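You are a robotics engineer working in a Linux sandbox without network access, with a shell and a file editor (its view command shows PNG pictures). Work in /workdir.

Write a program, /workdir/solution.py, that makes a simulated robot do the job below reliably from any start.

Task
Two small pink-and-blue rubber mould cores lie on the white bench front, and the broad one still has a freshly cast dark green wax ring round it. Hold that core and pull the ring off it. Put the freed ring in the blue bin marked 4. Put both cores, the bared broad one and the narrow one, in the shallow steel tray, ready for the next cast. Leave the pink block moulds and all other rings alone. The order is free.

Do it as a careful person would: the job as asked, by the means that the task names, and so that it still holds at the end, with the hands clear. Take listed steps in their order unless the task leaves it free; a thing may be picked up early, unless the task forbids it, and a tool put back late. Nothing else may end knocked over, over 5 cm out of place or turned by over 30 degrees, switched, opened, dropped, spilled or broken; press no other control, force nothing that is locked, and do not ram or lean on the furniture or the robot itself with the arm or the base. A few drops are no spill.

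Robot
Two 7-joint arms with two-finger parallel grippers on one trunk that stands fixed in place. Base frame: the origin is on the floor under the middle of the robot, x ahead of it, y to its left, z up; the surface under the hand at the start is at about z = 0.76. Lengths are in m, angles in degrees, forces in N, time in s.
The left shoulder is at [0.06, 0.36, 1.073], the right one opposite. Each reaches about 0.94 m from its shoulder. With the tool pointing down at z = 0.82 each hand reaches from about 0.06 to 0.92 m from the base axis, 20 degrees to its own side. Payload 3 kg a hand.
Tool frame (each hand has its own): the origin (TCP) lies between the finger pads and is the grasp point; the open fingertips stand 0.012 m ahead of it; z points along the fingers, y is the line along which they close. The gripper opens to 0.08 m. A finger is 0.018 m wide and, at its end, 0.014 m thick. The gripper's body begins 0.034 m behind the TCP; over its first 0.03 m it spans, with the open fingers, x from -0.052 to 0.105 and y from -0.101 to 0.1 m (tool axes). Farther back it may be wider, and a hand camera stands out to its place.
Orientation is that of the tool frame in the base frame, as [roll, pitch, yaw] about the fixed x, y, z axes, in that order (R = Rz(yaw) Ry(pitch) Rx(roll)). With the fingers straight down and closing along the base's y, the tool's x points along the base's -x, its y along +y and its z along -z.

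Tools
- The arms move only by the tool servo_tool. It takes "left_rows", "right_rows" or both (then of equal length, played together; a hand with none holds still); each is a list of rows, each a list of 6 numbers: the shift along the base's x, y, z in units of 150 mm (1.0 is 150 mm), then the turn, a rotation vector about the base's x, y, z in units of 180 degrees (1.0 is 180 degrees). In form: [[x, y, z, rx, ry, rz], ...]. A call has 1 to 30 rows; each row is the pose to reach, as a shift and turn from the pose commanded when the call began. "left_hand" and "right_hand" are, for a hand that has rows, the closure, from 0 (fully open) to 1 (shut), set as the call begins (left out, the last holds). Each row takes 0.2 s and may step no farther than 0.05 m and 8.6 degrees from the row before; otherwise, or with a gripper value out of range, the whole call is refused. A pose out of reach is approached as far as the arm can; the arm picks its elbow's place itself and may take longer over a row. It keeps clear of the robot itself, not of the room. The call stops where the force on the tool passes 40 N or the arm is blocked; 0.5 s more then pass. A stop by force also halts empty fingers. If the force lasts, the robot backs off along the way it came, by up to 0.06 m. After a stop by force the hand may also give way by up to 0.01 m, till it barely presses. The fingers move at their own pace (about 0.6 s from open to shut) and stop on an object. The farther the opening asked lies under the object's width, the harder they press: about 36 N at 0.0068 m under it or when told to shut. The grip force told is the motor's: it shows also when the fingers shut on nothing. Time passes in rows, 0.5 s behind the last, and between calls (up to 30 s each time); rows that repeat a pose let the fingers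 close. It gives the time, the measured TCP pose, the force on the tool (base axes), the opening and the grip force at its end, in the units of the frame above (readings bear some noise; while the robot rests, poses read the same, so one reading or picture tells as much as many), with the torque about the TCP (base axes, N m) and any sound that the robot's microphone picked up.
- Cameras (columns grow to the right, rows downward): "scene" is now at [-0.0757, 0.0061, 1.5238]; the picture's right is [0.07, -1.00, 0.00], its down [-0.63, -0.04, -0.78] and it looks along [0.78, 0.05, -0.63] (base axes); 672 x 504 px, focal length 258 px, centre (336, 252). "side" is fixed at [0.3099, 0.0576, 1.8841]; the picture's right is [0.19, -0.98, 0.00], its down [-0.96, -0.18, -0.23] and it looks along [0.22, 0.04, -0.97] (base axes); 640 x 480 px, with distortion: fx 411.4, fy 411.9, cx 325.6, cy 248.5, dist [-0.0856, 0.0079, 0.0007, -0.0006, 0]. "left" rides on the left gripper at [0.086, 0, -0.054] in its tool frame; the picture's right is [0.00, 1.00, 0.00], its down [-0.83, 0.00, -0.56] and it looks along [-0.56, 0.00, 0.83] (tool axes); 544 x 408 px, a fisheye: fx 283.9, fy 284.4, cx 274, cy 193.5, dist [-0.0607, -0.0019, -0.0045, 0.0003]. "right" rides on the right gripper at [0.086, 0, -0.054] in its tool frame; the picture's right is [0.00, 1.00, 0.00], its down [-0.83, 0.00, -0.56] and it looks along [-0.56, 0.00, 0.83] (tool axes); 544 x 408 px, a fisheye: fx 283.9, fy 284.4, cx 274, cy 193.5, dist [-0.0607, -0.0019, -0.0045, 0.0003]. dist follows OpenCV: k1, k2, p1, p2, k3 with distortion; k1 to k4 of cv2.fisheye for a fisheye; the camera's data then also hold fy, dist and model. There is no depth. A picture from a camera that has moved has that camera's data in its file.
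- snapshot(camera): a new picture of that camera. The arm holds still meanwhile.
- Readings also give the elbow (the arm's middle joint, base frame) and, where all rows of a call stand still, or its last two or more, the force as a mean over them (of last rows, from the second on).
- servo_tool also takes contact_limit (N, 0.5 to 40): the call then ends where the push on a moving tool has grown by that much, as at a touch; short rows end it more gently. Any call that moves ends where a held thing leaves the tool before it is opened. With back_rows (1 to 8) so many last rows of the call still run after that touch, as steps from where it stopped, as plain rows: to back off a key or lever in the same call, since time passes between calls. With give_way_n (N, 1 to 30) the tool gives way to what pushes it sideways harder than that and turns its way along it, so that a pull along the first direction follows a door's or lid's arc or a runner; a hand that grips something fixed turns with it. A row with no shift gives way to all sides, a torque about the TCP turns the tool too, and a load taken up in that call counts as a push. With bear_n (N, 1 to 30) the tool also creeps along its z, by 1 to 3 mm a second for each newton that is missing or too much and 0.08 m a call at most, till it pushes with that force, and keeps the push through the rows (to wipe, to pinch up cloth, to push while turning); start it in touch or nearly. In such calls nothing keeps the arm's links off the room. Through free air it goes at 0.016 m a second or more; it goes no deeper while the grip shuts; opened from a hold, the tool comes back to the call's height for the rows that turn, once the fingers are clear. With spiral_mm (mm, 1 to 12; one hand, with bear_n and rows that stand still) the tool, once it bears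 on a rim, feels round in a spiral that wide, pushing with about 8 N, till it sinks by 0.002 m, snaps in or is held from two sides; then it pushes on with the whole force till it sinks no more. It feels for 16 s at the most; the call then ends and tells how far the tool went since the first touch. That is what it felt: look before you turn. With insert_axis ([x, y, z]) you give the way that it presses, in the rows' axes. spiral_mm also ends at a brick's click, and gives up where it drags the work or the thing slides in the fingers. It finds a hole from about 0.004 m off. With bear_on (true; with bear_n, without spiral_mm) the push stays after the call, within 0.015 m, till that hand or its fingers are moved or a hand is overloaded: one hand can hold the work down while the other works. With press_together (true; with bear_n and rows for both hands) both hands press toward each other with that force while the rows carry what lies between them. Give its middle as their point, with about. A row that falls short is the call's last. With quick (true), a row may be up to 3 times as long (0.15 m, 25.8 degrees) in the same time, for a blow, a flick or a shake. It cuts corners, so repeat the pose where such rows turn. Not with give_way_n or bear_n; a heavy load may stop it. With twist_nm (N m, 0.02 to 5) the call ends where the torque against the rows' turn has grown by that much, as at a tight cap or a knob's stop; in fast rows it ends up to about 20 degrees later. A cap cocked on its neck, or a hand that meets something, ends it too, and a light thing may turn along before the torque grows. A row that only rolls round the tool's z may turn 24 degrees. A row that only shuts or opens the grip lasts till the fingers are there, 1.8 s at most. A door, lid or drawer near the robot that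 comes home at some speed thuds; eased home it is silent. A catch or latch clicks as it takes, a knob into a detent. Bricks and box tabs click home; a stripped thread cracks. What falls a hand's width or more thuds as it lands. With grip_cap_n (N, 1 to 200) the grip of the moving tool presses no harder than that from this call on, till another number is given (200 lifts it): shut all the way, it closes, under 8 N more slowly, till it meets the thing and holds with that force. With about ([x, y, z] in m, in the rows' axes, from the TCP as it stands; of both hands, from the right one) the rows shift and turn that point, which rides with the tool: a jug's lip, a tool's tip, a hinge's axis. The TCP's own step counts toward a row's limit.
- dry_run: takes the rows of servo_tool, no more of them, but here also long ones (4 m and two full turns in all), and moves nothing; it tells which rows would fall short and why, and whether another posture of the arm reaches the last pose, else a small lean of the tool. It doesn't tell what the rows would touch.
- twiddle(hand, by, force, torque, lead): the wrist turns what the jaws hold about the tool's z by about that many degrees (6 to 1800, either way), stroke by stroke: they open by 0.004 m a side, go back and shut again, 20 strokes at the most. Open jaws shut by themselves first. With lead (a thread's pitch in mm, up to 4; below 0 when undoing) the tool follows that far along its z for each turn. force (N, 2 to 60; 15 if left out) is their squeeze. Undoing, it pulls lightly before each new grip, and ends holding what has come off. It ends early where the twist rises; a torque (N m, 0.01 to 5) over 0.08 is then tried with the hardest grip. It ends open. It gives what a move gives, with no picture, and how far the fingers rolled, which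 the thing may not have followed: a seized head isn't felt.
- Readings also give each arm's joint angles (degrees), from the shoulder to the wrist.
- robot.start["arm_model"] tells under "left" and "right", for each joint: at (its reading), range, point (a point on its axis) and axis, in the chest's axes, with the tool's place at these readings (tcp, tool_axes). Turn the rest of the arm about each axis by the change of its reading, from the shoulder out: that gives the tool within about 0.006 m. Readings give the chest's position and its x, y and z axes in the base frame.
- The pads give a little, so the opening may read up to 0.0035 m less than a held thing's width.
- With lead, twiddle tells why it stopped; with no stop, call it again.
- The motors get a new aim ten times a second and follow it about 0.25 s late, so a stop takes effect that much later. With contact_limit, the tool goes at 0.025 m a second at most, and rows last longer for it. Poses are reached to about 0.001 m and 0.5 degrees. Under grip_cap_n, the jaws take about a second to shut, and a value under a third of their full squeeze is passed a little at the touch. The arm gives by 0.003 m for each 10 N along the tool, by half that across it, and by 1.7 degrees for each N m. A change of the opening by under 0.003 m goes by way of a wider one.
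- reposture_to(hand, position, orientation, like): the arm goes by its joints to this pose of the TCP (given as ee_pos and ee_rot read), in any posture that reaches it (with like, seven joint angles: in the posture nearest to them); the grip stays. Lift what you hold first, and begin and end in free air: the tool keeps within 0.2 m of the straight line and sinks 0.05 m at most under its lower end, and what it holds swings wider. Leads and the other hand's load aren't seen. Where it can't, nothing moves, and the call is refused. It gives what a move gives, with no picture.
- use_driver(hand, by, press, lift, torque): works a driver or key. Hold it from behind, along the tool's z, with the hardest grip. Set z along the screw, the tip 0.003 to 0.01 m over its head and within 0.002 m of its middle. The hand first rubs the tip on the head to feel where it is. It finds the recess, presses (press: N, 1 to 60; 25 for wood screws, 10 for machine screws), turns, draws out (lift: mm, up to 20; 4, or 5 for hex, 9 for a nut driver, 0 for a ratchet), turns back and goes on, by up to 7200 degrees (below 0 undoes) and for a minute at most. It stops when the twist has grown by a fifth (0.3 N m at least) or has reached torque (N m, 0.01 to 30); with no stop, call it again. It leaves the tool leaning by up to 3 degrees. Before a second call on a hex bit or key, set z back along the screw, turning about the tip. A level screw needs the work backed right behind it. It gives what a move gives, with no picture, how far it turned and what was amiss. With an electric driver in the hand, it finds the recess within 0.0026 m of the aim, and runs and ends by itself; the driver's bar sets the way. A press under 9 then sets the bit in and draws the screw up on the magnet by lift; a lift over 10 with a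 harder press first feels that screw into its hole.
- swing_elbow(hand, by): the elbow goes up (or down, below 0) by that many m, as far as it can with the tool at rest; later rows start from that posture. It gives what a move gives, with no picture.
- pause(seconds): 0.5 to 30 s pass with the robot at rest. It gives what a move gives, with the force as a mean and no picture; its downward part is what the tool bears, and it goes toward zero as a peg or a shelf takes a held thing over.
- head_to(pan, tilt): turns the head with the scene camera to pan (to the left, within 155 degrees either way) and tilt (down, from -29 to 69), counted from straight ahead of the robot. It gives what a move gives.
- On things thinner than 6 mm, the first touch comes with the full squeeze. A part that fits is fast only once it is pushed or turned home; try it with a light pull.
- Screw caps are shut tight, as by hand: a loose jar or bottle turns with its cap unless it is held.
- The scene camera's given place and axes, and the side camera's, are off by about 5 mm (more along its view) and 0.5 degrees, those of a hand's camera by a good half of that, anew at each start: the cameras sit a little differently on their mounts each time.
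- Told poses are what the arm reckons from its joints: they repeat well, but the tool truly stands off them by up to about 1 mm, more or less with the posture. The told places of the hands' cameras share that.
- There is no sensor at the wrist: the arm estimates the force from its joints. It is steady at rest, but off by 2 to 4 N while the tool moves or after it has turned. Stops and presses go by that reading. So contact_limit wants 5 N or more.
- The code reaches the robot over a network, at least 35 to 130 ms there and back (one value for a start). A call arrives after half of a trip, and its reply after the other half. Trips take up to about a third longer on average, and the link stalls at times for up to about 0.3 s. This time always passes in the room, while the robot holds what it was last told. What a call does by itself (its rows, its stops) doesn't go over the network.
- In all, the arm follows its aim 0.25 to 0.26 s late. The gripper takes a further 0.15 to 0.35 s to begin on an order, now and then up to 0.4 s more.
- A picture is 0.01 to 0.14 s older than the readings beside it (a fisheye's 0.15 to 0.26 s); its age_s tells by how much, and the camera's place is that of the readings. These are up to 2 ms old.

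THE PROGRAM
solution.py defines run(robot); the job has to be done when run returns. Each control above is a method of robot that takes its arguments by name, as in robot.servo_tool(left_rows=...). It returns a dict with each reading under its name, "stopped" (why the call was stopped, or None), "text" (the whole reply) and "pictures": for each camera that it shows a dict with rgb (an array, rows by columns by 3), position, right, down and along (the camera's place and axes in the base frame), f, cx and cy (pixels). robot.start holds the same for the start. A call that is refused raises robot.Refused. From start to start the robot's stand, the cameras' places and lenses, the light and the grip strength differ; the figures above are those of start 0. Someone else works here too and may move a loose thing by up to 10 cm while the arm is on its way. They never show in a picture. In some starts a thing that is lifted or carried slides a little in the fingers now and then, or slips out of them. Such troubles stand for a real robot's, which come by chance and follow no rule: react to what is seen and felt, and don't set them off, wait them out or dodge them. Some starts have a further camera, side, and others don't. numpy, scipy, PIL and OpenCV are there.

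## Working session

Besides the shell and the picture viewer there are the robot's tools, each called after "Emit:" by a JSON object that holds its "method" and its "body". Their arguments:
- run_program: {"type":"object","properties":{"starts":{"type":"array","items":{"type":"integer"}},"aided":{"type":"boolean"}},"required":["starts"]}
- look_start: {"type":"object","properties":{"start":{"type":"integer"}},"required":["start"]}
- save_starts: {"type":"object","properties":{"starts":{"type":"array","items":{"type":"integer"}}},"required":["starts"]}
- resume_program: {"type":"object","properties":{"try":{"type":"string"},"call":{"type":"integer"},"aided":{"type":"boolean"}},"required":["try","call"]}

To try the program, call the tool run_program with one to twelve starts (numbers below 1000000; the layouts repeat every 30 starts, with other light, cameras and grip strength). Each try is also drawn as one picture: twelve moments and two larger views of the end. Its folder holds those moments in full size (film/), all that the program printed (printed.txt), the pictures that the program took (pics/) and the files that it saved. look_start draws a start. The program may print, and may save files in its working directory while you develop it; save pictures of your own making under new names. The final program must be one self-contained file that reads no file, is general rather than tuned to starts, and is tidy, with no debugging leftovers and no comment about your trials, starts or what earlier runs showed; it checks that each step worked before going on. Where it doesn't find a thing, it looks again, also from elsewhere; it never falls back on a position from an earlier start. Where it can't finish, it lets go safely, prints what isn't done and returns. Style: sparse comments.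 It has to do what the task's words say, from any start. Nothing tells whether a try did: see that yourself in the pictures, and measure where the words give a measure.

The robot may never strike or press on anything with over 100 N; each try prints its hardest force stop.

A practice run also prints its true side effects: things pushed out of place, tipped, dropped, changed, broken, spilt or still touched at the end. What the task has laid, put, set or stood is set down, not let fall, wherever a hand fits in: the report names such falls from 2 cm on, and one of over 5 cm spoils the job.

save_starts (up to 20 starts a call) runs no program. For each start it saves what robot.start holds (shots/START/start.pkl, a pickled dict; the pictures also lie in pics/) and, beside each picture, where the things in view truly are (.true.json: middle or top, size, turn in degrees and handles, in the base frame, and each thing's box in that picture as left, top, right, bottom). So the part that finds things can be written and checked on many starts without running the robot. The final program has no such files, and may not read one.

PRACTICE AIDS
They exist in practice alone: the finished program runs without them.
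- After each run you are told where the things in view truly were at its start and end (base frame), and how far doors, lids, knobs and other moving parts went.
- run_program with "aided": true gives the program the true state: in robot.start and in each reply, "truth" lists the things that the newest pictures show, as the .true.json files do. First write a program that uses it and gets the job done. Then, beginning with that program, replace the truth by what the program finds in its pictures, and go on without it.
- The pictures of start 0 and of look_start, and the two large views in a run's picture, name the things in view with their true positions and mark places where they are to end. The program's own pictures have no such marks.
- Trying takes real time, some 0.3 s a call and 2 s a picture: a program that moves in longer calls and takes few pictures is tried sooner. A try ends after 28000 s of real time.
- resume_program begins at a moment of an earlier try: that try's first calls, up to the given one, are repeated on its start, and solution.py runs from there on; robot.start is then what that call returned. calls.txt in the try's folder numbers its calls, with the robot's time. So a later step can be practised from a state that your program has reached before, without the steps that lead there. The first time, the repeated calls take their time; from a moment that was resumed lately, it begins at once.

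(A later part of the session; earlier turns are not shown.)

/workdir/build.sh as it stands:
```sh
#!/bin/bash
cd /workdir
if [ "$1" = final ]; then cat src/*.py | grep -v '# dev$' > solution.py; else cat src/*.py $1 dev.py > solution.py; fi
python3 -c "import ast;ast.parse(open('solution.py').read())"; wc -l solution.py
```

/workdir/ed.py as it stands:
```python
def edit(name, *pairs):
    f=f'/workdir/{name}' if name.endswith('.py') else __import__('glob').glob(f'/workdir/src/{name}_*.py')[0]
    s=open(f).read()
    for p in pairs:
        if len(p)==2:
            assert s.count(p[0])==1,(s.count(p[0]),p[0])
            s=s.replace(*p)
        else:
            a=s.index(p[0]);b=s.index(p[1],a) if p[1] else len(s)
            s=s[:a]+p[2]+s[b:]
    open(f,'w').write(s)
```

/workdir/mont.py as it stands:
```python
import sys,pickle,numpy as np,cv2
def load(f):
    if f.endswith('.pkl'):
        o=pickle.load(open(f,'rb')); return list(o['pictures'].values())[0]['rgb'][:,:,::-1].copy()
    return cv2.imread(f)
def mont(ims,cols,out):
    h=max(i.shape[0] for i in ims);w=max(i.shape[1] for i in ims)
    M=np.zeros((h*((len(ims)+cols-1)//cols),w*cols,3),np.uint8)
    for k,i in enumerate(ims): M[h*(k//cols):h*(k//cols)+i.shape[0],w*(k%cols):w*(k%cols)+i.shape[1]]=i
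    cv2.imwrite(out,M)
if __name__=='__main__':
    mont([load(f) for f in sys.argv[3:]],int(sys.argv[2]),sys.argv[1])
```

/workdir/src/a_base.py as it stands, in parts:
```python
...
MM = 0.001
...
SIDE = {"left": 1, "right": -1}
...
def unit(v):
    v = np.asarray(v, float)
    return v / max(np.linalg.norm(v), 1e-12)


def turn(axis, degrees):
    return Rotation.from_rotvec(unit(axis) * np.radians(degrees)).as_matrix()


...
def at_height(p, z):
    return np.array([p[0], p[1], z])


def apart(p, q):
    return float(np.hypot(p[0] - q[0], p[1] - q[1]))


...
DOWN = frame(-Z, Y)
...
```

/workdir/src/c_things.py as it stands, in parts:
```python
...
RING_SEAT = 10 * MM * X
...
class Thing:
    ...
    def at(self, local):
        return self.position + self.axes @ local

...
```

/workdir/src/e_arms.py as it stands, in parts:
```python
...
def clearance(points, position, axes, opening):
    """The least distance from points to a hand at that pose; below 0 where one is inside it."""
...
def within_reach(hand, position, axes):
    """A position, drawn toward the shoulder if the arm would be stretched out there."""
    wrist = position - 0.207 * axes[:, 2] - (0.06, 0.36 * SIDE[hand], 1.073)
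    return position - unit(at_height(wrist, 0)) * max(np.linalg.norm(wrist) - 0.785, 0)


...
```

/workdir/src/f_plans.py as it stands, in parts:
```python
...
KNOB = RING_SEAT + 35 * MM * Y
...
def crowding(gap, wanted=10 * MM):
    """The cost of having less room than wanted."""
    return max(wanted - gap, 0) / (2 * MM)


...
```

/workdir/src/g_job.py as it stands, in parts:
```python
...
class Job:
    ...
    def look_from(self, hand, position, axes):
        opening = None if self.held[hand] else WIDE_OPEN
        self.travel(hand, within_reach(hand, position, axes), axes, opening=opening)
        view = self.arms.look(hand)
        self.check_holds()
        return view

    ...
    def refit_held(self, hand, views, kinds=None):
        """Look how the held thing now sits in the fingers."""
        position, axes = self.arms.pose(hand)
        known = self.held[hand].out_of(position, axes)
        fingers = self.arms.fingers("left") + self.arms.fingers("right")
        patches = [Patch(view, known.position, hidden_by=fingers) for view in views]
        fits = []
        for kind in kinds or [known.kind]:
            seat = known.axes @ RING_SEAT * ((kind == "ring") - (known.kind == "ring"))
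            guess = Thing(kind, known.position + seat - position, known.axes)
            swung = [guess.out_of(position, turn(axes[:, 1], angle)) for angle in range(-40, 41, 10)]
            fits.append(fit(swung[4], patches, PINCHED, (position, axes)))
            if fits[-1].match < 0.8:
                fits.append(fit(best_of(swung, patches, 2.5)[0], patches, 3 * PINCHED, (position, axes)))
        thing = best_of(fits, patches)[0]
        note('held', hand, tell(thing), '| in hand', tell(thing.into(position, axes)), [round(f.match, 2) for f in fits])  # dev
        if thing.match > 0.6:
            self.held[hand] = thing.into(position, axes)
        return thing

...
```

View /workdir/v/a.png

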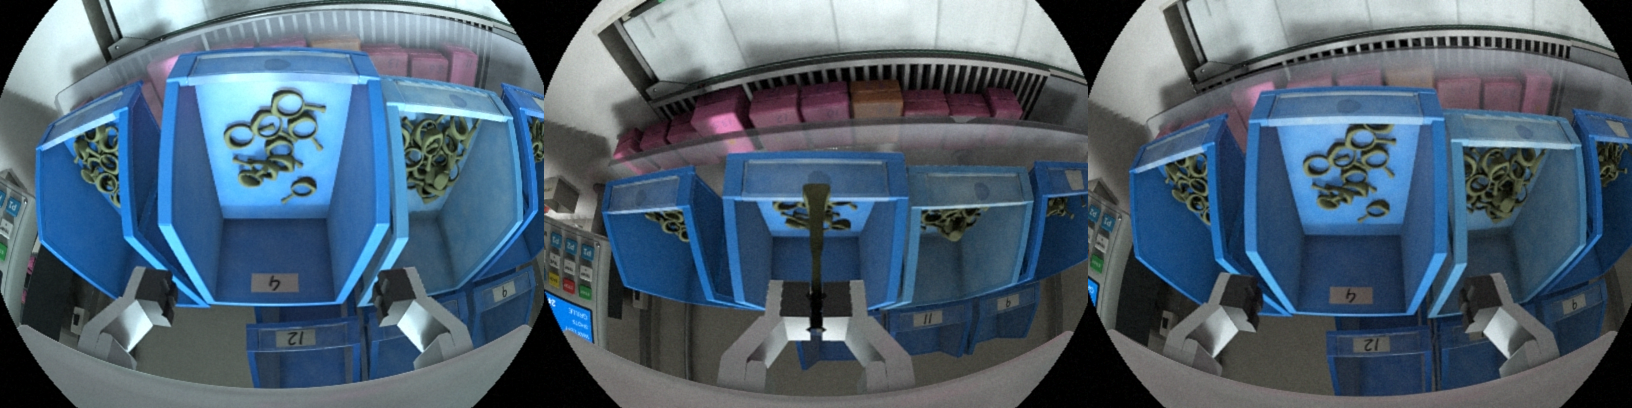

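```bash
cd /workdir && for d in runs/008_start* runs/009_start*; do echo == $d; awk '/pull_ring/{f=1} /STEP ring/{f=0} f' $d/log.txt | grep -E "servo l (1|2|4|3|9) |held right" | sed -e 's/| in hand/|/' | cut -c1-150 | tail -9 | head -7; done
```

```text
== runs/008_start1
held right cast m=0.91 [ 0.4673 -0.1279  0.9067] ypr=[-2. -2. 55.] bot=0.8937 | cast m=0.91 [-0.0093 -0.0006  0.003 ] ypr=[-180.   15.  177.] bot=-0.0
  #56 servo l 4 t 73.5 [0.4778, -0.0831, 0.9449] [177, 68, 85] F [-1.1, 0.2, -2.5] w 0.0296 0.0175 q [143, -71, -102, 136, 8, -4, -93] 
held right cast m=0.92 [ 0.4678 -0.1277  0.9063] ypr=[-3. -2. 55.] bot=0.8933 | cast m=0.92 [-0.01   -0.0009  0.0033] ypr=[180.  15. 178.] bot=-0.0105
  #61 servo l 4 t 77.5 [0.4781, -0.1048, 0.9368] [174, 68, 82] F [-3.6, 3.7, 0.1] w 0.0296 0.0175 q [148, -72, -103, 133, 8, -6, -93] 
held right cast m=0.94 [ 0.4682 -0.1291  0.906 ] ypr=[-3. -2. 55.] bot=0.8929 | cast m=0.94 [-0.01   -0.0004  0.0033] ypr=[-180.   15.  177.] bot=-0.0
  #66 servo l 2 t 81.3 [0.4784, -0.1065, 0.9362] [174, 68, 81] F [-2.6, 6.4, 1.8] w 0.0296 0.0175 q [148, -73, -103, 132, 7, -5, -94] 
  #67 servo l 1 t 82.5 [0.4784, -0.1069, 0.9361] [174, 68, 81] F [-2.4, 6.3, 1.4] w 0.0046 0.0175 q [148, -73, -104, 132, 7, -5, -94]  pop
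== runs/008_start2
  #51 servo l 4 t 69.1 [0.5212, 0.0011, 0.9602] [180, 66, 89] F [-5.4, -2.1, -1.4] w 0.03 0.0168 q [130, -63, -99, 137, 21, 8, -101] 
held right cast m=0.86 [ 0.5082 -0.0764  0.9065] ypr=[-1. -5. 57.] bot=0.8938 | cast m=0.86 [-0.0097 -0.0004  0.004 ] ypr=[177.  15. 179.] bot=-0.0098
  #56 servo l 3 t 73.0 [0.5157, -0.0335, 0.9475] [169, 66, 78] F [-3.9, -2.5, 0.2] w 0.03 0.0168 q [137, -66, -101, 135, 19, 2, -104] 
held right cast m=0.89 [ 0.5089 -0.0758  0.9065] ypr=[-2. -5. 59.] bot=0.8938 | cast m=0.89 [-0.0106  0.0001  0.0046] ypr=[ 177.   16. -179.] bot=-0.0
  #61 servo l 4 t 77.1 [0.5173, -0.0553, 0.9385] [169, 64, 78] F [-5.2, 0.1, 2.0] w 0.0302 0.0168 q [142, -64, -103, 132, 19, 1, -103] 
held right cast m=0.91 [ 0.5095 -0.0766  0.9061] ypr=[-2. -4. 60.] bot=0.8933 | cast m=0.91 [-0.0106  0.0003  0.0048] ypr=[ 177.   15. -177.] bot=-0.0
  #66 servo l 2 t 80.8 [0.5181, -0.0571, 0.9385] [170, 62, 79] F [-6.6, 2.1, 3.5] w 0.0303 0.0168 q [143, -62, -104, 132, 19, 2, -101] 
== runs/008_start3
held right cast m=0.85 [ 0.4679 -0.0275  0.9056] ypr=[-2. -3. 57.] bot=0.8927 | cast m=0.85 [-0.0091 -0.0014  0.0036] ypr=[178.  15. 180.] bot=-0.0102
  #56 servo l 3 t 76.7 [0.4772, 0.0161, 0.9471] [172, 66, 81] F [1.3, -1.3, -1.5] w 0.0302 0.0168 q [126, -65, -98, 146, 20, 3, -106] 
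held right cast m=0.90 [ 0.4678 -0.0274  0.9057] ypr=[-2. -2. 58.] bot=0.8927 | cast m=0.90 [-0.009  -0.0013  0.0035] ypr=[ 179.   15. -180.] bot=-0.0
  #61 servo l 4 t 81.0 [0.4781, -0.0063, 0.9369] [176, 65, 84] F [0.6, 0.5, 1.6] w 0.0305 0.0168 q [131, -66, -100, 143, 20, 1, -104] 
held right cast m=0.91 [ 0.4683 -0.0288  0.9055] ypr=[-3. -3. 57.] bot=0.8925 | cast m=0.91 [-0.0091 -0.001   0.0034] ypr=[179.  16. 179.] bot=-0.0105
  #66 servo l 2 t 85.1 [0.4784, -0.0072, 0.9367] [174, 66, 82] F [2.3, 3.3, 3.4] w 0.0305 0.0168 q [131, -67, -100, 143, 20, 1, -105] 
  #67 servo l 1 t 86.3 [0.4779, -0.0077, 0.9367] [174, 66, 82] F [0.4, 1.9, 2.7] w 0.0043 0.0168 q [131, -67, -100, 143, 20, 1, -106] 
== runs/008_start4
held right cast m=0.85 [ 0.4681 -0.0777  0.906 ] ypr=[-3. -4. 58.] bot=0.8932 | cast m=0.85 [-0.0099 -0.0007  0.0037] ypr=[178.  16. 180.] bot=-0.0102
  #56 servo l 4 t 74.8 [0.4772, -0.0346, 0.9475] [170, 66, 78] F [1.9, -1.9, 0.3] w 0.0299 0.0172 q [135, -67, -101, 141, 9, -2, -96] 
held right cast m=0.90 [ 0.4682 -0.0771  0.9061] ypr=[-2. -2. 58.] bot=0.8931 | cast m=0.90 [-0.0101 -0.0003  0.0042] ypr=[ 179.   15. -180.] bot=-0.0
  #61 servo l 4 t 79.2 [0.4776, -0.0567, 0.9377] [175, 65, 83] F [3.1, 3.9, 3.1] w 0.0299 0.0172 q [140, -67, -102, 138, 10, -3, -94] 
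held right cast m=0.92 [ 0.4684 -0.0784  0.9056] ypr=[-2. -2. 57.] bot=0.8925 | cast m=0.92 [-0.0103 -0.0001  0.0041] ypr=[180.  15. 180.] bot=-0.0097
  #66 servo l 2 t 83.0 [0.4779, -0.0573, 0.9371] [174, 66, 83] F [1.8, 5.5, 5.6] w 0.03 0.0172 q [140, -68, -102, 138, 9, -3, -94] 
  #67 servo l 1 t 84.2 [0.4777, -0.0572, 0.9367] [175, 66, 83] F [2.5, 5.2, 3.5] w 0.0044 0.0172 q [140, -68, -102, 138, 9, -3, -94]  pop
== runs/009_start10
  #51 servo l 4 t 71.0 [0.4328, 0.0488, 0.9625] [177, 65, 84] F [-1.7, 4.1, 2.3] w 0.0294 0.0173 q [115, -62, -92, 155, 20, 5, -103] 
held right cast m=0.85 [ 0.4179 -0.0272  0.9073] ypr=[-3. -2. 57.] bot=0.8943 | cast m=0.85 [-0.0089 -0.0006  0.0036] ypr=[-179.   16.  180.] bot=-0.0
  #56 servo l 3 t 74.7 [0.4293, 0.0159, 0.9481] [177, 66, 84] F [-1.5, 1.1, 2.8] w 0.0294 0.0173 q [123, -66, -96, 152, 20, 0, -104] 
held right cast m=0.90 [ 0.4177 -0.028   0.9073] ypr=[-3. -2. 57.] bot=0.8943 | cast m=0.90 [-0.0086 -0.0008  0.0033] ypr=[-180.   16.  180.] bot=-0.0
  #61 servo l 4 t 78.5 [0.4282, -0.0064, 0.9381] [175, 66, 82] F [-2.9, 7.0, 6.1] w 0.0294 0.0173 q [128, -68, -98, 150, 19, -4, -105] 
held right cast m=0.92 [ 0.418  -0.0297  0.9068] ypr=[-2. -2. 56.] bot=0.8938 | cast m=0.92 [-0.0087 -0.0007  0.0029] ypr=[180.  15. 180.] bot=-0.0109
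  #66 servo l 2 t 81.9 [0.4284, -0.0072, 0.9375] [175, 66, 83] F [-1.4, 10.7, 7.1] w 0.0294 0.0173 q [129, -69, -98, 151, 19, -6, -105] 
== runs/009_start11
held right cast m=0.88 [ 0.4667 -0.1284  0.9062] ypr=[-3. -2. 56.] bot=0.8932 | cast m=0.88 [-0.0099 -0.0004  0.0037] ypr=[179.  16. 179.] bot=-0.0102
  #56 servo l 3 t 73.2 [0.4775, -0.0843, 0.9467] [173, 67, 81] F [0.0, 4.9, -5.8] w 0.0304 0.0169 q [144, -69, -101, 136, 16, -4, -99] 
held right cast m=0.90 [ 0.467  -0.1281  0.906 ] ypr=[-3. -3. 56.] bot=0.8930 | cast m=0.90 [-0.0101 -0.0005  0.004 ] ypr=[179.  16. 179.] bot=-0.0099
  #61 servo l 4 t 77.0 [0.4767, -0.1066, 0.937] [173, 67, 81] F [0.4, 5.9, -1.9] w 0.0305 0.0169 q [149, -70, -102, 133, 16, -6, -99] 
held right cast m=0.92 [ 0.4667 -0.1299  0.9054] ypr=[-2. -3. 57.] bot=0.8924 | cast m=0.92 [-0.0095 -0.0007  0.0034] ypr=[179.  15. 179.] bot=-0.0104
  #66 servo l 2 t 80.4 [0.4765, -0.1078, 0.9364] [173, 66, 81] F [0.6, 9.0, -0.8] w 0.0305 0.0169 q [149, -70, -103, 133, 16, -6, -99] 
  #67 servo l 1 t 81.5 [0.4767, -0.1082, 0.9369] [173, 66, 81] F [-1.7, 8.7, -0.6] w 0.0045 0.0169 q [149, -70, -103, 132, 16, -6, -99] 
== runs/009_start12
held right cast m=0.86 [ 0.507  -0.0775  0.9068] ypr=[-3. -4. 56.] bot=0.8939 | cast m=0.86 [-0.0075 -0.0001  0.0036] ypr=[178.  16. 178.] bot=-0.0103
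  #56 servo l 3 t 74.9 [0.5169, -0.0331, 0.9476] [171, 67, 79] F [0.7, 3.0, -0.2] w 0.0296 0.0172 q [137, -66, -101, 134, 21, 5, -106] 
held right cast m=0.87 [ 0.507  -0.0777  0.9068] ypr=[-2. -4. 58.] bot=0.8940 | cast m=0.87 [-0.0074 -0.0001  0.0033] ypr=[178.  15. 180.] bot=-0.0105
  #61 servo l 4 t 78.8 [0.5163, -0.0561, 0.9385] [170, 65, 79] F [-1.5, 7.8, 1.9] w 0.0297 0.017 q [142, -66, -102, 132, 21, 1, -105] 
held right cast m=0.91 [ 0.508  -0.0793  0.9064] ypr=[-1. -3. 58.] bot=0.8935 | cast m=0.91 [-0.0077 -0.      0.0034] ypr=[ 178.   15. -180.] bot=-0.0
  #66 servo l 2 t 82.3 [0.5172, -0.0578, 0.9381] [172, 65, 81] F [-1.8, 11.0, 1.1] w 0.0298 0.017 q [142, -65, -103, 132, 22, 1, -104] 
  #67 servo l 1 t 83.7 [0.5175, -0.0588, 0.9383] [172, 65, 82] F [-0.1, 9.0, 2.6] w 0.0045 0.0172 q [143, -65, -102, 132, 22, 0, -104]  pop
== runs/009_start13
  #51 servo l 4 t 72.2 [0.4797, 0.0494, 0.961] [176, 67, 83] F [1.4, -1.5, 0.0] w 0.0301 0.0167 q [118, -62, -95, 147, 22, 11, -106] 
held right cast m=0.84 [ 0.4649 -0.0274  0.9065] ypr=[-2. -3. 56.] bot=0.8937 | cast m=0.84 [-0.008  -0.0007  0.0036] ypr=[179.  16. 178.] bot=-0.0103
  #56 servo l 3 t 76.2 [0.4748, 0.0168, 0.9465] [172, 67, 80] F [0.8, 0.7, -0.2] w 0.0301 0.0167 q [125, -66, -98, 146, 21, 4, -108] 
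held right cast m=0.89 [ 0.4653 -0.0278  0.9063] ypr=[-2. -4. 56.] bot=0.8935 | cast m=0.89 [-0.0083 -0.001   0.0035] ypr=[178.  15. 178.] bot=-0.0103
  #61 servo l 4 t 80.4 [0.4743, -0.0053, 0.9369] [170, 67, 79] F [1.8, 5.3, 1.4] w 0.0301 0.0167 q [130, -69, -99, 144, 20, -1, -109] 
held right cast m=0.91 [ 0.4659 -0.0296  0.9058] ypr=[-1. -3. 55.] bot=0.8930 | cast m=0.91 [-0.0085 -0.0008  0.0034] ypr=[178.  15. 178.] bot=-0.0103
  #66 servo l 2 t 84.2 [0.475, -0.0063, 0.9363] [172, 67, 82] F [2.3, 8.2, 2.4] w 0.0301 0.0167 q [130, -69, -99, 144, 21, -2, -108] 
== runs/009_start14
  #51 servo l 4 t 69.1 [0.4804, 0.0003, 0.9598] [176, 67, 85] F [-0.4, -0.7, -1.2] w 0.0298 0.0173 q [127, -67, -98, 144, 10, 2, -95] 
held right cast m=0.89 [ 0.4679 -0.0772  0.9067] ypr=[ 2.  1. 59.] bot=0.8931 | cast m=0.89 [-0.0096 -0.0004  0.0039] ypr=[ 180.   10. -178.] bot=-0.0
  #56 servo l 4 t 73.2 [0.4773, -0.0342, 0.9482] [-177, 64, 94] F [-0.5, -1.0, 0.0] w 0.0298 0.0173 q [136, -65, -100, 142, 12, -4, -90] 
held right cast m=0.93 [ 0.4679 -0.0774  0.9065] ypr=[ 3.  1. 60.] bot=0.8930 | cast m=0.93 [-0.0097 -0.0008  0.0035] ypr=[ 179.    9. -177.] bot=-0.0
  #61 servo l 4 t 77.0 [0.4773, -0.0568, 0.9381] [-177, 62, 96] F [-0.7, 2.1, 1.5] w 0.0298 0.0173 q [142, -64, -102, 140, 14, -8, -88] 
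held right cast m=0.94 [ 0.468  -0.0777  0.9063] ypr=[ 4.  1. 61.] bot=0.8928 | cast m=0.94 [-0.0099 -0.0006  0.0038] ypr=[ 178.    8. -176.] bot=-0.0
  #66 servo l 2 t 80.5 [0.4774, -0.0578, 0.9382] [-178, 61, 96] F [-1.2, 4.5, 2.4] w 0.0298 0.0173 q [142, -62, -102, 140, 14, -9, -88] 
== runs/009_start5
held right cast m=0.87 [ 0.4176 -0.0287  0.9061] ypr=[-2. -1. 54.] bot=0.8931 | cast m=0.87 [-0.0098 -0.0009  0.0032] ypr=[-180.   15.  177.] bot=-0.0
  #56 servo l 3 t 75.3 [0.4283, 0.0159, 0.9442] [176, 69, 84] F [2.9, 3.4, 1.4] w 0.0304 0.0175 q [122, -71, -97, 153, 18, -2, -106] 
held right cast m=0.90 [ 0.4179 -0.0286  0.9064] ypr=[-3. -2. 54.] bot=0.8934 | cast m=0.90 [-0.0102 -0.0006  0.0031] ypr=[-180.   15.  177.] bot=-0.0
  #61 servo l 4 t 79.3 [0.4283, -0.0047, 0.9366] [175, 69, 83] F [2.7, 8.4, 2.8] w 0.0304 0.0175 q [127, -72, -98, 151, 18, -5, -106] 
held right cast m=0.91 [ 0.4181 -0.0304  0.9061] ypr=[-2. -2. 55.] bot=0.8931 | cast m=0.91 [-0.0102 -0.0002  0.0028] ypr=[180.  15. 178.] bot=-0.0110
  #66 servo l 2 t 83.0 [0.4287, -0.0073, 0.936] [176, 68, 84] F [1.8, 13.0, 5.1] w 0.0304 0.0171 q [128, -71, -98, 151, 18, -5, -105] 
  #67 servo l 1 t 84.2 [0.4283, -0.0082, 0.9362] [176, 68, 84] F [1.0, 12.0, 6.1] w 0.0046 0.0175 q [128, -71, -98, 151, 18, -5, -105] 
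== runs/009_start6
held right cast m=0.92 [ 0.4657 -0.1283  0.9069] ypr=[-1.  0. 55.] bot=0.8937 | cast m=0.92 [-0.0095  0.0002  0.0033] ypr=[-180.   12.  178.] bot=-0.0
  #56 servo l 3 t 73.7 [0.4763, -0.0834, 0.9452] [-180, 68, 90] F [-0.3, -2.9, 2.3] w 0.03 0.0174 q [144, -70, -101, 136, 13, -6, -95] 
held right cast m=0.94 [ 0.4656 -0.1284  0.9071] ypr=[-1. -1. 55.] bot=0.8940 | cast m=0.94 [-0.0093  0.0003  0.0032] ypr=[180.  13. 178.] bot=-0.0103
  #61 servo l 4 t 77.6 [0.4764, -0.1056, 0.9372] [179, 68, 88] F [0.8, 1.7, 4.6] w 0.03 0.0174 q [148, -72, -102, 133, 12, -8, -95] 
held right cast m=0.94 [ 0.466  -0.1299  0.9065] ypr=[-0. -0. 54.] bot=0.8933 | cast m=0.94 [-0.0098  0.0003  0.003 ] ypr=[180.  12. 177.] bot=-0.0103
  #66 servo l 2 t 81.1 [0.4766, -0.1064, 0.9364] [-180, 69, 90] F [1.5, 4.0, 6.1] w 0.03 0.0174 q [148, -74, -102, 133, 12, -8, -96] 
  #67 servo l 1 t 82.3 [0.4765, -0.1068, 0.9366] [180, 69, 90] F [2.5, 4.0, 6.3] w 0.0045 0.0174 q [148, -74, -102, 133, 12, -8, -96] 
== runs/009_start7
  #51 servo l 4 t 72.7 [0.5218, -0.0025, 0.9621] [179, 65, 86] F [-2.3, 1.3, -0.8] w 0.0305 0.0173 q [132, -59, -99, 135, 28, 12, -106] 
held right cast m=0.84 [ 0.5078 -0.0782  0.9065] ypr=[-2. -2. 55.] bot=0.8935 | cast m=0.84 [-0.0084 -0.001   0.0028] ypr=[-180.   14.  178.] bot=-0.0
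  #56 servo l 3 t 76.6 [0.5189, -0.0329, 0.9452] [176, 68, 84] F [-2.7, 1.5, -1.0] w 0.0305 0.0173 q [137, -66, -101, 133, 27, 6, -110] 
held right cast m=0.88 [ 0.5076 -0.0787  0.9068] ypr=[-2. -2. 54.] bot=0.8938 | cast m=0.88 [-0.008  -0.0014  0.0021] ypr=[180.  14. 177.] bot=-0.0115
  #61 servo l 4 t 80.7 [0.517, -0.0557, 0.9368] [174, 69, 83] F [-0.7, 3.8, 1.0] w 0.0302 0.0173 q [141, -69, -102, 131, 26, 3, -110] 
held right cast m=0.91 [ 0.5078 -0.0795  0.9061] ypr=[-2. -2. 54.] bot=0.8931 | cast m=0.91 [-0.008  -0.001   0.0026] ypr=[180.  15. 177.] bot=-0.0112
  #66 servo l 2 t 84.4 [0.5179, -0.0567, 0.9363] [175, 69, 83] F [-1.9, 5.1, 4.6] w 0.0305 0.0173 q [141, -70, -102, 131, 26, 3, -111] 
== runs/009_start8
held right cast m=0.88 [ 0.4676 -0.0297  0.9072] ypr=[-1. -1. 55.] bot=0.8941 | cast m=0.88 [-0.0093 -0.001   0.0022] ypr=[-180.   13.  178.] bot=-0.0
  #56 servo l 3 t 79.5 [0.4772, 0.0156, 0.9461] [178, 68, 87] F [-2.9, 1.9, 0.1] w 0.0304 0.0172 q [125, -68, -97, 145, 24, 2, -108] 
held right cast m=0.91 [ 0.4679 -0.0299  0.9068] ypr=[-1. -1. 55.] bot=0.8937 | cast m=0.91 [-0.0096 -0.0014  0.0024] ypr=[-180.   13.  178.] bot=-0.0
  #61 servo l 4 t 83.6 [0.4785, -0.0074, 0.9372] [179, 68, 88] F [-4.0, 6.2, 2.1] w 0.0304 0.0172 q [130, -68, -99, 143, 23, 1, -108] 
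held right cast m=0.91 [ 0.4679 -0.0315  0.9061] ypr=[-2. -1. 54.] bot=0.8930 | cast m=0.91 [-0.0093 -0.0016  0.0023] ypr=[-180.   14.  177.] bot=-0.0
  #66 servo l 2 t 87.4 [0.4786, -0.0088, 0.9362] [178, 68, 86] F [-2.8, 8.7, 5.4] w 0.0304 0.0172 q [130, -69, -99, 142, 23, 1, -108] 
  #67 servo l 1 t 88.6 [0.4782, -0.0089, 0.9364] [178, 69, 86] F [-3.4, 9.2, 5.4] w 0.0042 0.0172 q [130, -70, -99, 142, 23, 1, -108] 
== runs/009_start9
  #51 servo l 4 t 70.2 [0.4811, -0.0003, 0.959] [-179, 68, 89] F [-2.4, 2.4, 0.9] w 0.0304 0.0174 q [128, -67, -98, 144, 15, 3, -98] 
held right cast m=0.85 [ 0.4687 -0.0783  0.9061] ypr=[-1.  0. 53.] bot=0.8929 | cast m=0.85 [-0.0111 -0.0011  0.0027] ypr=[-179.   13.  176.] bot=-0.0
  #56 servo l 3 t 74.0 [0.4796, -0.0329, 0.9434] [-178, 70, 90] F [-1.9, 2.0, -0.5] w 0.0304 0.0174 q [134, -72, -100, 141, 14, -1, -99] 
held right cast m=0.89 [ 0.4682 -0.0792  0.906 ] ypr=[-2.  0. 53.] bot=0.8928 | cast m=0.89 [-0.0104 -0.0015  0.0023] ypr=[-179.   13.  176.] bot=-0.0
  #61 servo l 4 t 78.0 [0.4793, -0.0546, 0.935] [-178, 70, 90] F [-3.7, 4.3, 0.5] w 0.0306 0.0174 q [138, -74, -101, 138, 14, -2, -100] 
held right cast m=0.90 [ 0.4692 -0.0804  0.9055] ypr=[-1.  0. 52.] bot=0.8923 | cast m=0.90 [-0.0109 -0.0017  0.0028] ypr=[-179.   13.  175.] bot=-0.0
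  #66 servo l 2 t 81.7 [0.4798, -0.0562, 0.9344] [180, 71, 88] F [-4.0, 6.2, 2.6] w 0.0307 0.0174 q [138, -76, -102, 138, 13, -2, -101] 
```

```bash
cd /workdir && python3 mont.py v/a.png 2 runs/009_start12/p063.pkl runs/009_start12/p065.pkl runs/009_start12/p058.pkl runs/009_start12/p060.pkl; ls runs/009_start12/film
```

```text
00_0s.png
01_25s.png
02_61s.png
03_82s.png
04_106s.png
05_150s.png
06_190s.png
07_271s.png
08_337s.png
09_421s.png
10_582s.png
11_644s.png
```

View /workdir/v/a.png

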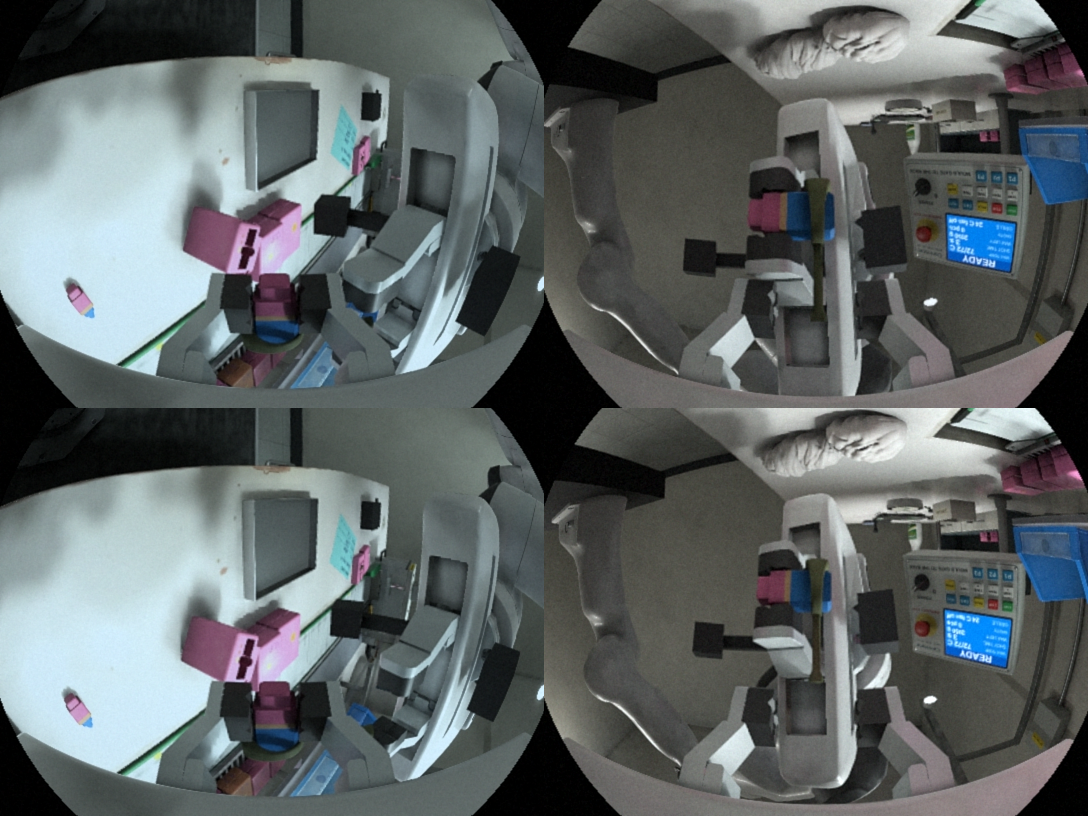

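```bash
cd /workdir && sed -n 132,184p runs/009_start12/log.txt | cut -c1-200; cd runs/009_start12; python3 ../../mont.py ../../v/a.png 4 p106.pkl p109.pkl p115.pkl p118.pkl p121.pkl p124.pkl p127.pkl p130.pkl p134.pkl p137.pkl p140.pkl p143.pkl
```

```text
STEP ring fetch ring
  #104 servo r 8 t 148.7 [0.7004, -0.0113, 0.8851] [180, 0, -180] F [-0.5, 0.5, -0.9] w 0.08 0.08 q [22, 44, 8, 81, -7, 56, 32] 
  #106 snap right
glance ring m=0.65 [ 0.671  -0.0697  0.7617] ypr=[47.  0. 89.] bot=0.7484
  #107 servo r 2 t 151.1 [0.6926, -0.0262, 0.8502] [180, 0, -180] F [0.9, -0.4, -2.6] w 0.08 0.08 q [21, 45, 8, 86, -7, 50, 32] 
  #109 snap right
  #110 servo r 4 t 153.6 [0.6926, -0.1062, 0.8492] [180, 0, -180] F [-0.8, -0.4, -1.7] w 0.08 0.08 q [15, 39, 8, 96, -7, 46, 26] 
  #112 snap right
inspect 2 [ 0.6714 -0.0695  0.7546] ring m=0.66 [ 0.6777 -0.0705  0.7471] ypr=[-107.    8.  -28.] bot=0.7271
glance ring m=0.13 [ 0.6515 -0.1123  0.7618] ypr=[17. -1. 89.] bot=0.7484
  #113 servo r 5 t 157.1 [0.5493, -0.0494, 0.8859] [180, 0, 180] F [-0.1, 0.0, -1.4] w 0.08 0.08 q [22, 21, 11, 121, -6, 39, 37] 
  #115 snap right
  #116 servo r 7 t 160.2 [0.5493, 0.1701, 0.8841] [-180, 0, -180] F [-0.5, 0.5, -0.1] w 0.08 0.08 q [38, 43, 12, 83, -10, 55, 52] 
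  #118 snap right
  #119 servo r 12 t 164.4 [0.5508, -0.2499, 0.8855] [180, 0, -180] F [-0.1, -1.4, 0.0] w 0.08 0.08 q [8, 10, 5, 137, -2, 33, 14] 
  #121 snap right
  #122 servo r 7 t 167.5 [0.4292, -0.0498, 0.8854] [-180, 0, -180] F [0.3, 1.1, -0.2] w 0.08 0.08 q [24, 8, 16, 141, -4, 32, 43] 
  #124 snap right
glance ring m=0.27 [0.3693 0.0386 0.7664] ypr=[165.   0. -12.] bot=0.7556
  #125 servo r 7 t 170.9 [0.43, 0.17, 0.8841] [-180, 0, -180] F [-0.3, -0.4, -1.4] w 0.08 0.08 q [38, 31, 18, 105, -13, 46, 63] 
  #127 snap right
  #128 servo r 12 t 175.0 [0.4303, -0.2502, 0.8854] [-180, 0, 180] F [0.8, 0.1, 0.4] w 0.08 0.08 q [10, -6, 7, 159, 1, 27, 16] 
  #130 snap right
glance ring m=0.21 [ 0.3658 -0.1173  0.7663] ypr=[167.  -2. -13.] bot=0.7554
  #131 servo r 11 t 179.2 [0.3296, -0.4798, 1.0999] [180, 0, 180] F [0.2, 0.1, -1.3] w 0.08 0.08 q [-8, -50, -13, 156, -11, 74, -14] 
  #132 servo l 10 t 181.9 [0.5498, 0.3699, 0.8849] [-180, 0, 180] F [2.9, 0.0, -1.7] w 0.08 0.08 q [11, 9, -12, 140, 3, 32, -4] 
  #134 snap left
glance ring m=0.11 [0.6523 0.3794 0.7665] ypr=[ 92.  -1. -13.] bot=0.7557
  #135 servo l 14 t 186.7 [0.3101, -0.05, 0.8846] [180, 0, 180] F [1.7, 0.0, -2.9] w 0.08 0.08 q [41, 8, 17, 141, -4, 32, 62] 
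  #137 snap left
glance ring m=0.23 [0.2737 0.0213 0.7667] ypr=[149.   1. -13.] bot=0.7559
  #138 servo l 7 t 190.1 [0.3097, 0.1697, 0.885] [-180, 0, 180] F [1.1, -1.3, -3.0] w 0.08 0.08 q [34, -18, 4, 172, 2, 26, 36] 
  #140 snap left
glance ring m=0.22 [0.2993 0.1939 0.7665] ypr=[104.  -1. -12.] bot=0.7557
glance ring m=0.28 [0.2695 0.2072 0.7664] ypr=[134.   2. -12.] bot=0.7555
  #141 servo l 7 t 193.7 [0.4303, 0.3706, 0.885] [-180, 0, 180] F [1.4, -1.2, -2.9] w 0.08 0.08 q [15, -9, -18, 162, -6, 27, 2] 
  #143 snap left
glance ring m=0.25 [0.6492 0.3287 0.7666] ypr=[-10.   1. -12.] bot=0.7558
glance ring m=0.45 [0.3436 0.3648 0.7654] ypr=[-174.   89.  -54.] bot=0.7612
  #144 servo l 3 t 196.4 [0.3725, 0.4021, 0.8497] [-180, 0, 180] F [3.1, -0.3, -3.4] w 0.08 0.08 q [10, -9, -21, 171, -11, 18, 0] 
  #146 snap left
  #147 servo l 3 t 198.8 [0.3724, 0.3229, 0.85] [180, 0, 180] F [2.2, 0.8, -3.3] w 0.08 0.08 q [17, -9, -12, 171, -7, 18, 11] 
  #149 snap left
inspect 1 [0.3416 0.3282 0.766 ] ring m=0.16 [0.3456 0.3281 0.7667] ypr=[ 90.  -2. -12.] bot=0.7559
  #150 servo l 9 t 202.5 [0.3298, 0.4804, 1.1001] [-180, 0, 180] F [2.1, 0.2, -3.3] w 0.08 0.08 q [1, -52, -20, 156, -16, 75, -8] 
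  #151 servo r 9 t 206.4 [0.3097, -0.2503, 0.885] [-180, 0, -180] F [1.1, -0.1, -0.5] w 0.08 0.08 q [-33, -71, 80, 172, 77, 73, -25] 
  #153 snap right
  #154 servo r 10 t 210.1 [0.3299, -0.4802, 1.1004] [180, 0, -180] F [-0.2, 1.3, 0.2] w 0.08 0.08 q [-71, -62, 36, 154, 32, 84, -56] 
  #155 repos r 0 t 212.2 [0.3301, -0.4798, 1.1003] [180, 0, -180] F [-0.1, -1.0, 0.2] w 0.08 0.08 q [-24, -49, 0, 156, 0, 73, -24] 
  #156 servo l 8 t 216.0 [0.3135, 0.3807, 0.905] [-180, 0, -180] F [1.9, 0.0, -2.6] w 0.08 0.08 q [-61, -99, 81, 174, 82, 99, -55] 
PRINT Setback: the left arm fell short.
STEP ring fetch ring
  #157 servo l 15 t 219.6 [0.6992, -0.0111, 0.8846] [-180, 0, -180] F [1.6, 0.8, -3.4] w 0.08 0.08 q [-107, -83, 95, 72, 82, 87, 2] 
```

View /workdir/v/a.png

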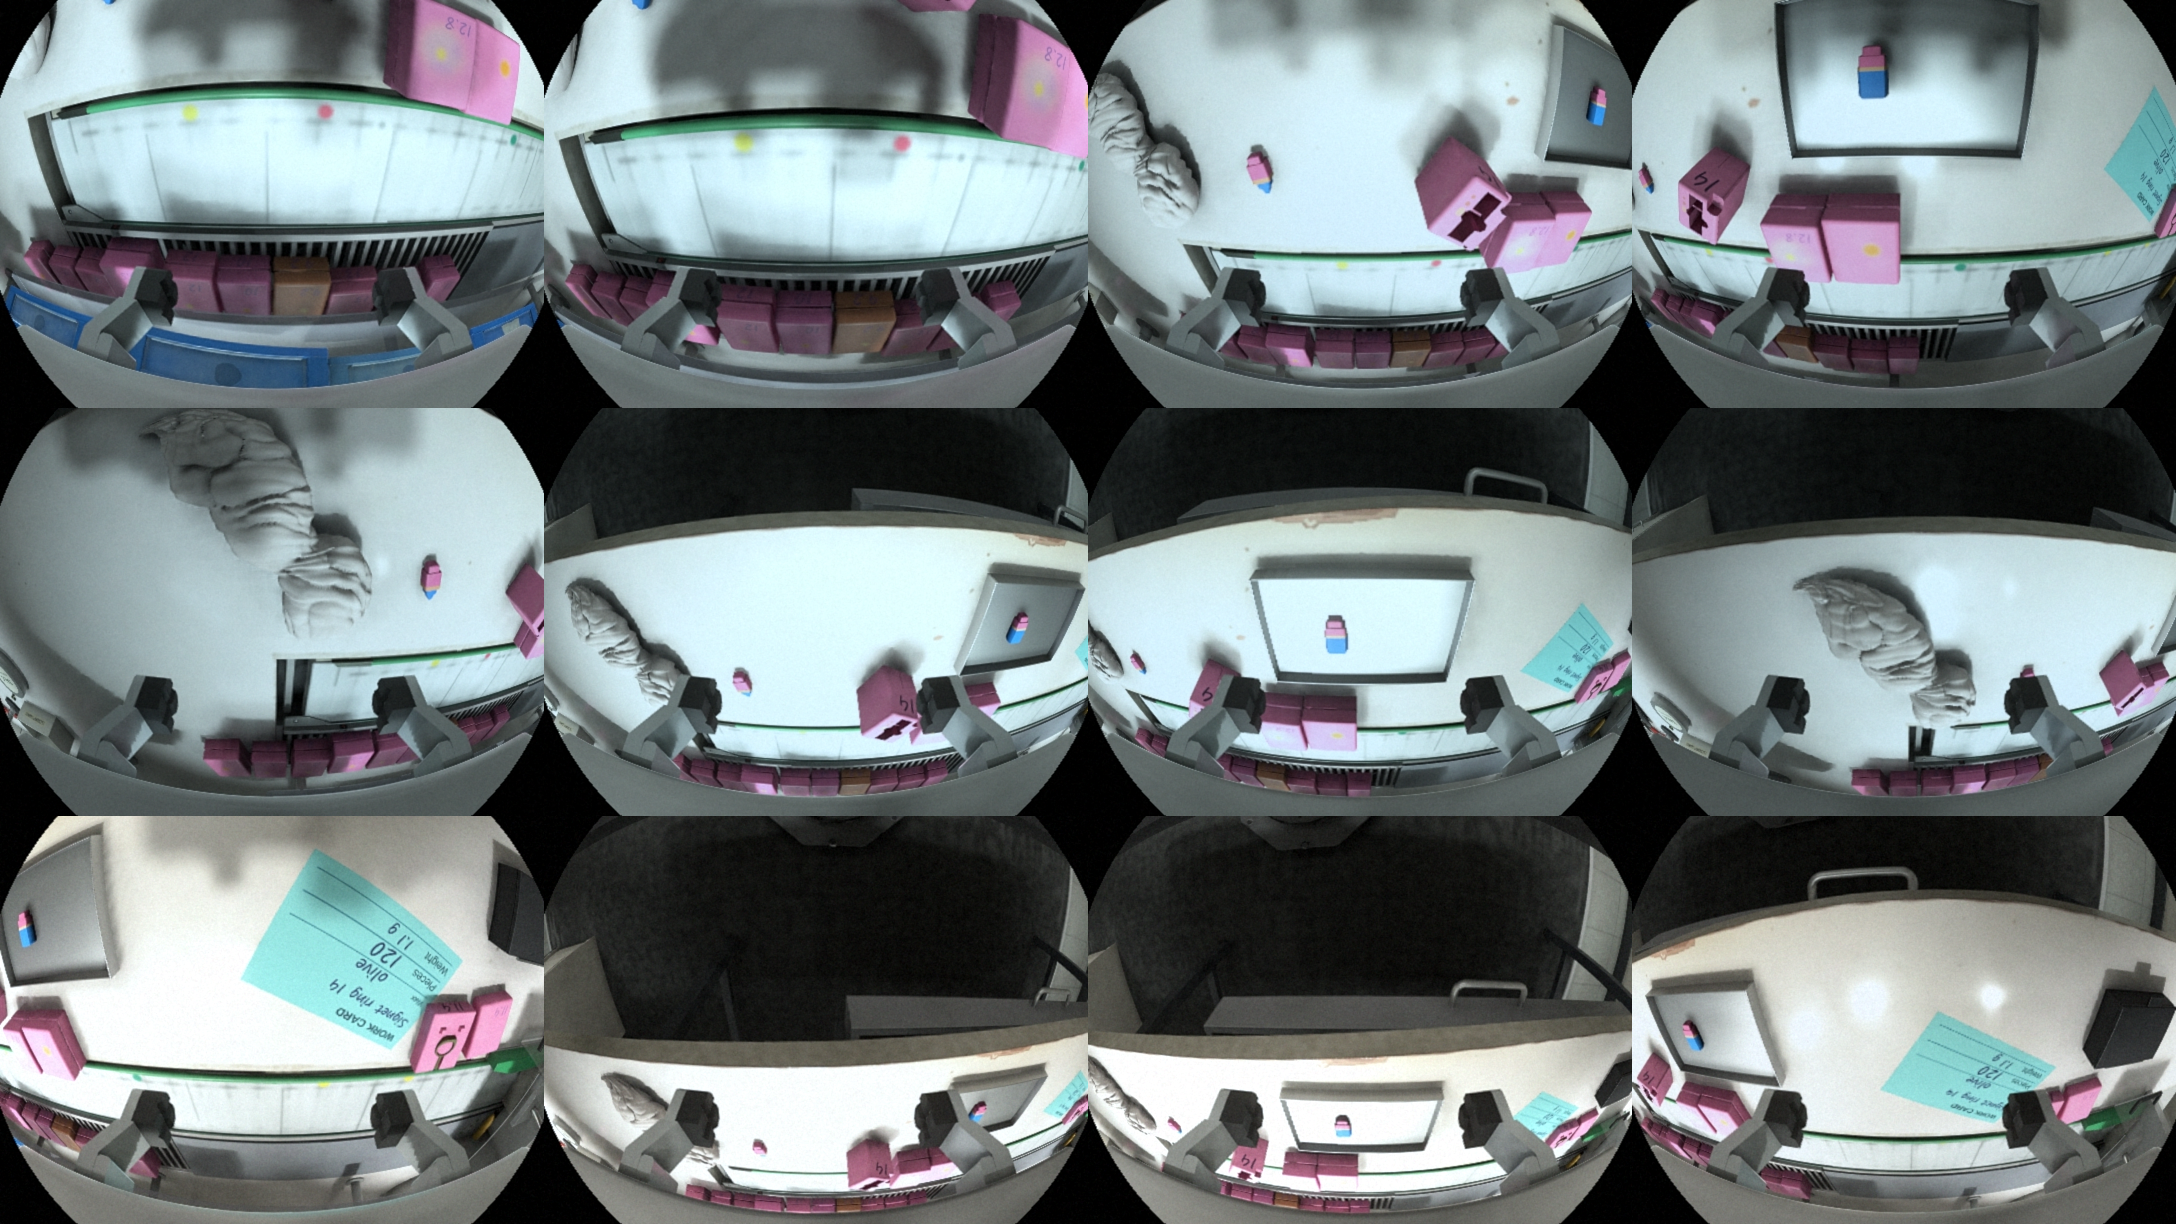

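```bash
cd /workdir && cat > e5.py <<'EOF'
from ed import edit
edit('e',
 ('''    """A position, drawn toward the shoulder if the arm would be stretched out there."""
    wrist = position - 0.207 * axes[:, 2] - (0.06, 0.36 * SIDE[hand], 1.073)
    return position - unit(at_height(wrist, 0)) * max(np.linalg.norm(wrist) - 0.785, 0)
''','''    """The nearest position on that level at which the arm is neither stretched out nor folded up."""
    wrist = position - 0.207 * axes[:, 2] - (0.06, 0.36 * SIDE[hand], 1.073)
    span = np.linalg.norm(wrist)
    return position + unit(at_height(wrist, 0)) * (np.clip(span, 0.36, 0.785) - span)
'''))
edit('f',
 ('KNOB = RING_SEAT + 35 * MM * Y','KNOB = RING_SEAT + 42 * MM * Y'),
 ('return cast.at(KNOB) - 2 * MM * z, frame','return cast.at(KNOB), frame'),
 ('(0, -15, 15, -30, 30)','(0, -15, 15, 30)'),
 (' > 0 or lean < -15:',' > 0:'),
 ('''        cost += crowding(clearance(obstacles, position, axes, opening))
        plans.append((cost, hand''','''        cost += crowding(clearance(obstacles, position, axes, opening))
        cost += 50 * apart(position, within_reach(hand, position, axes))
        plans.append((cost, hand'''))
edit('g',
 ('return self.look_from(hand, found.at([-0.07, 0, 0.16]), found.axes @ turn(Y, -15) @ DOWN)',
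  'return self.look_from(hand, found.at([-0.06, 0.04 * SIDE[hand], 0.2]), found.axes @ turn(Y, -20) @ DOWN)'))
EOF
python3 e5.py && ./build.sh
```

```text
1312 solution.py
```

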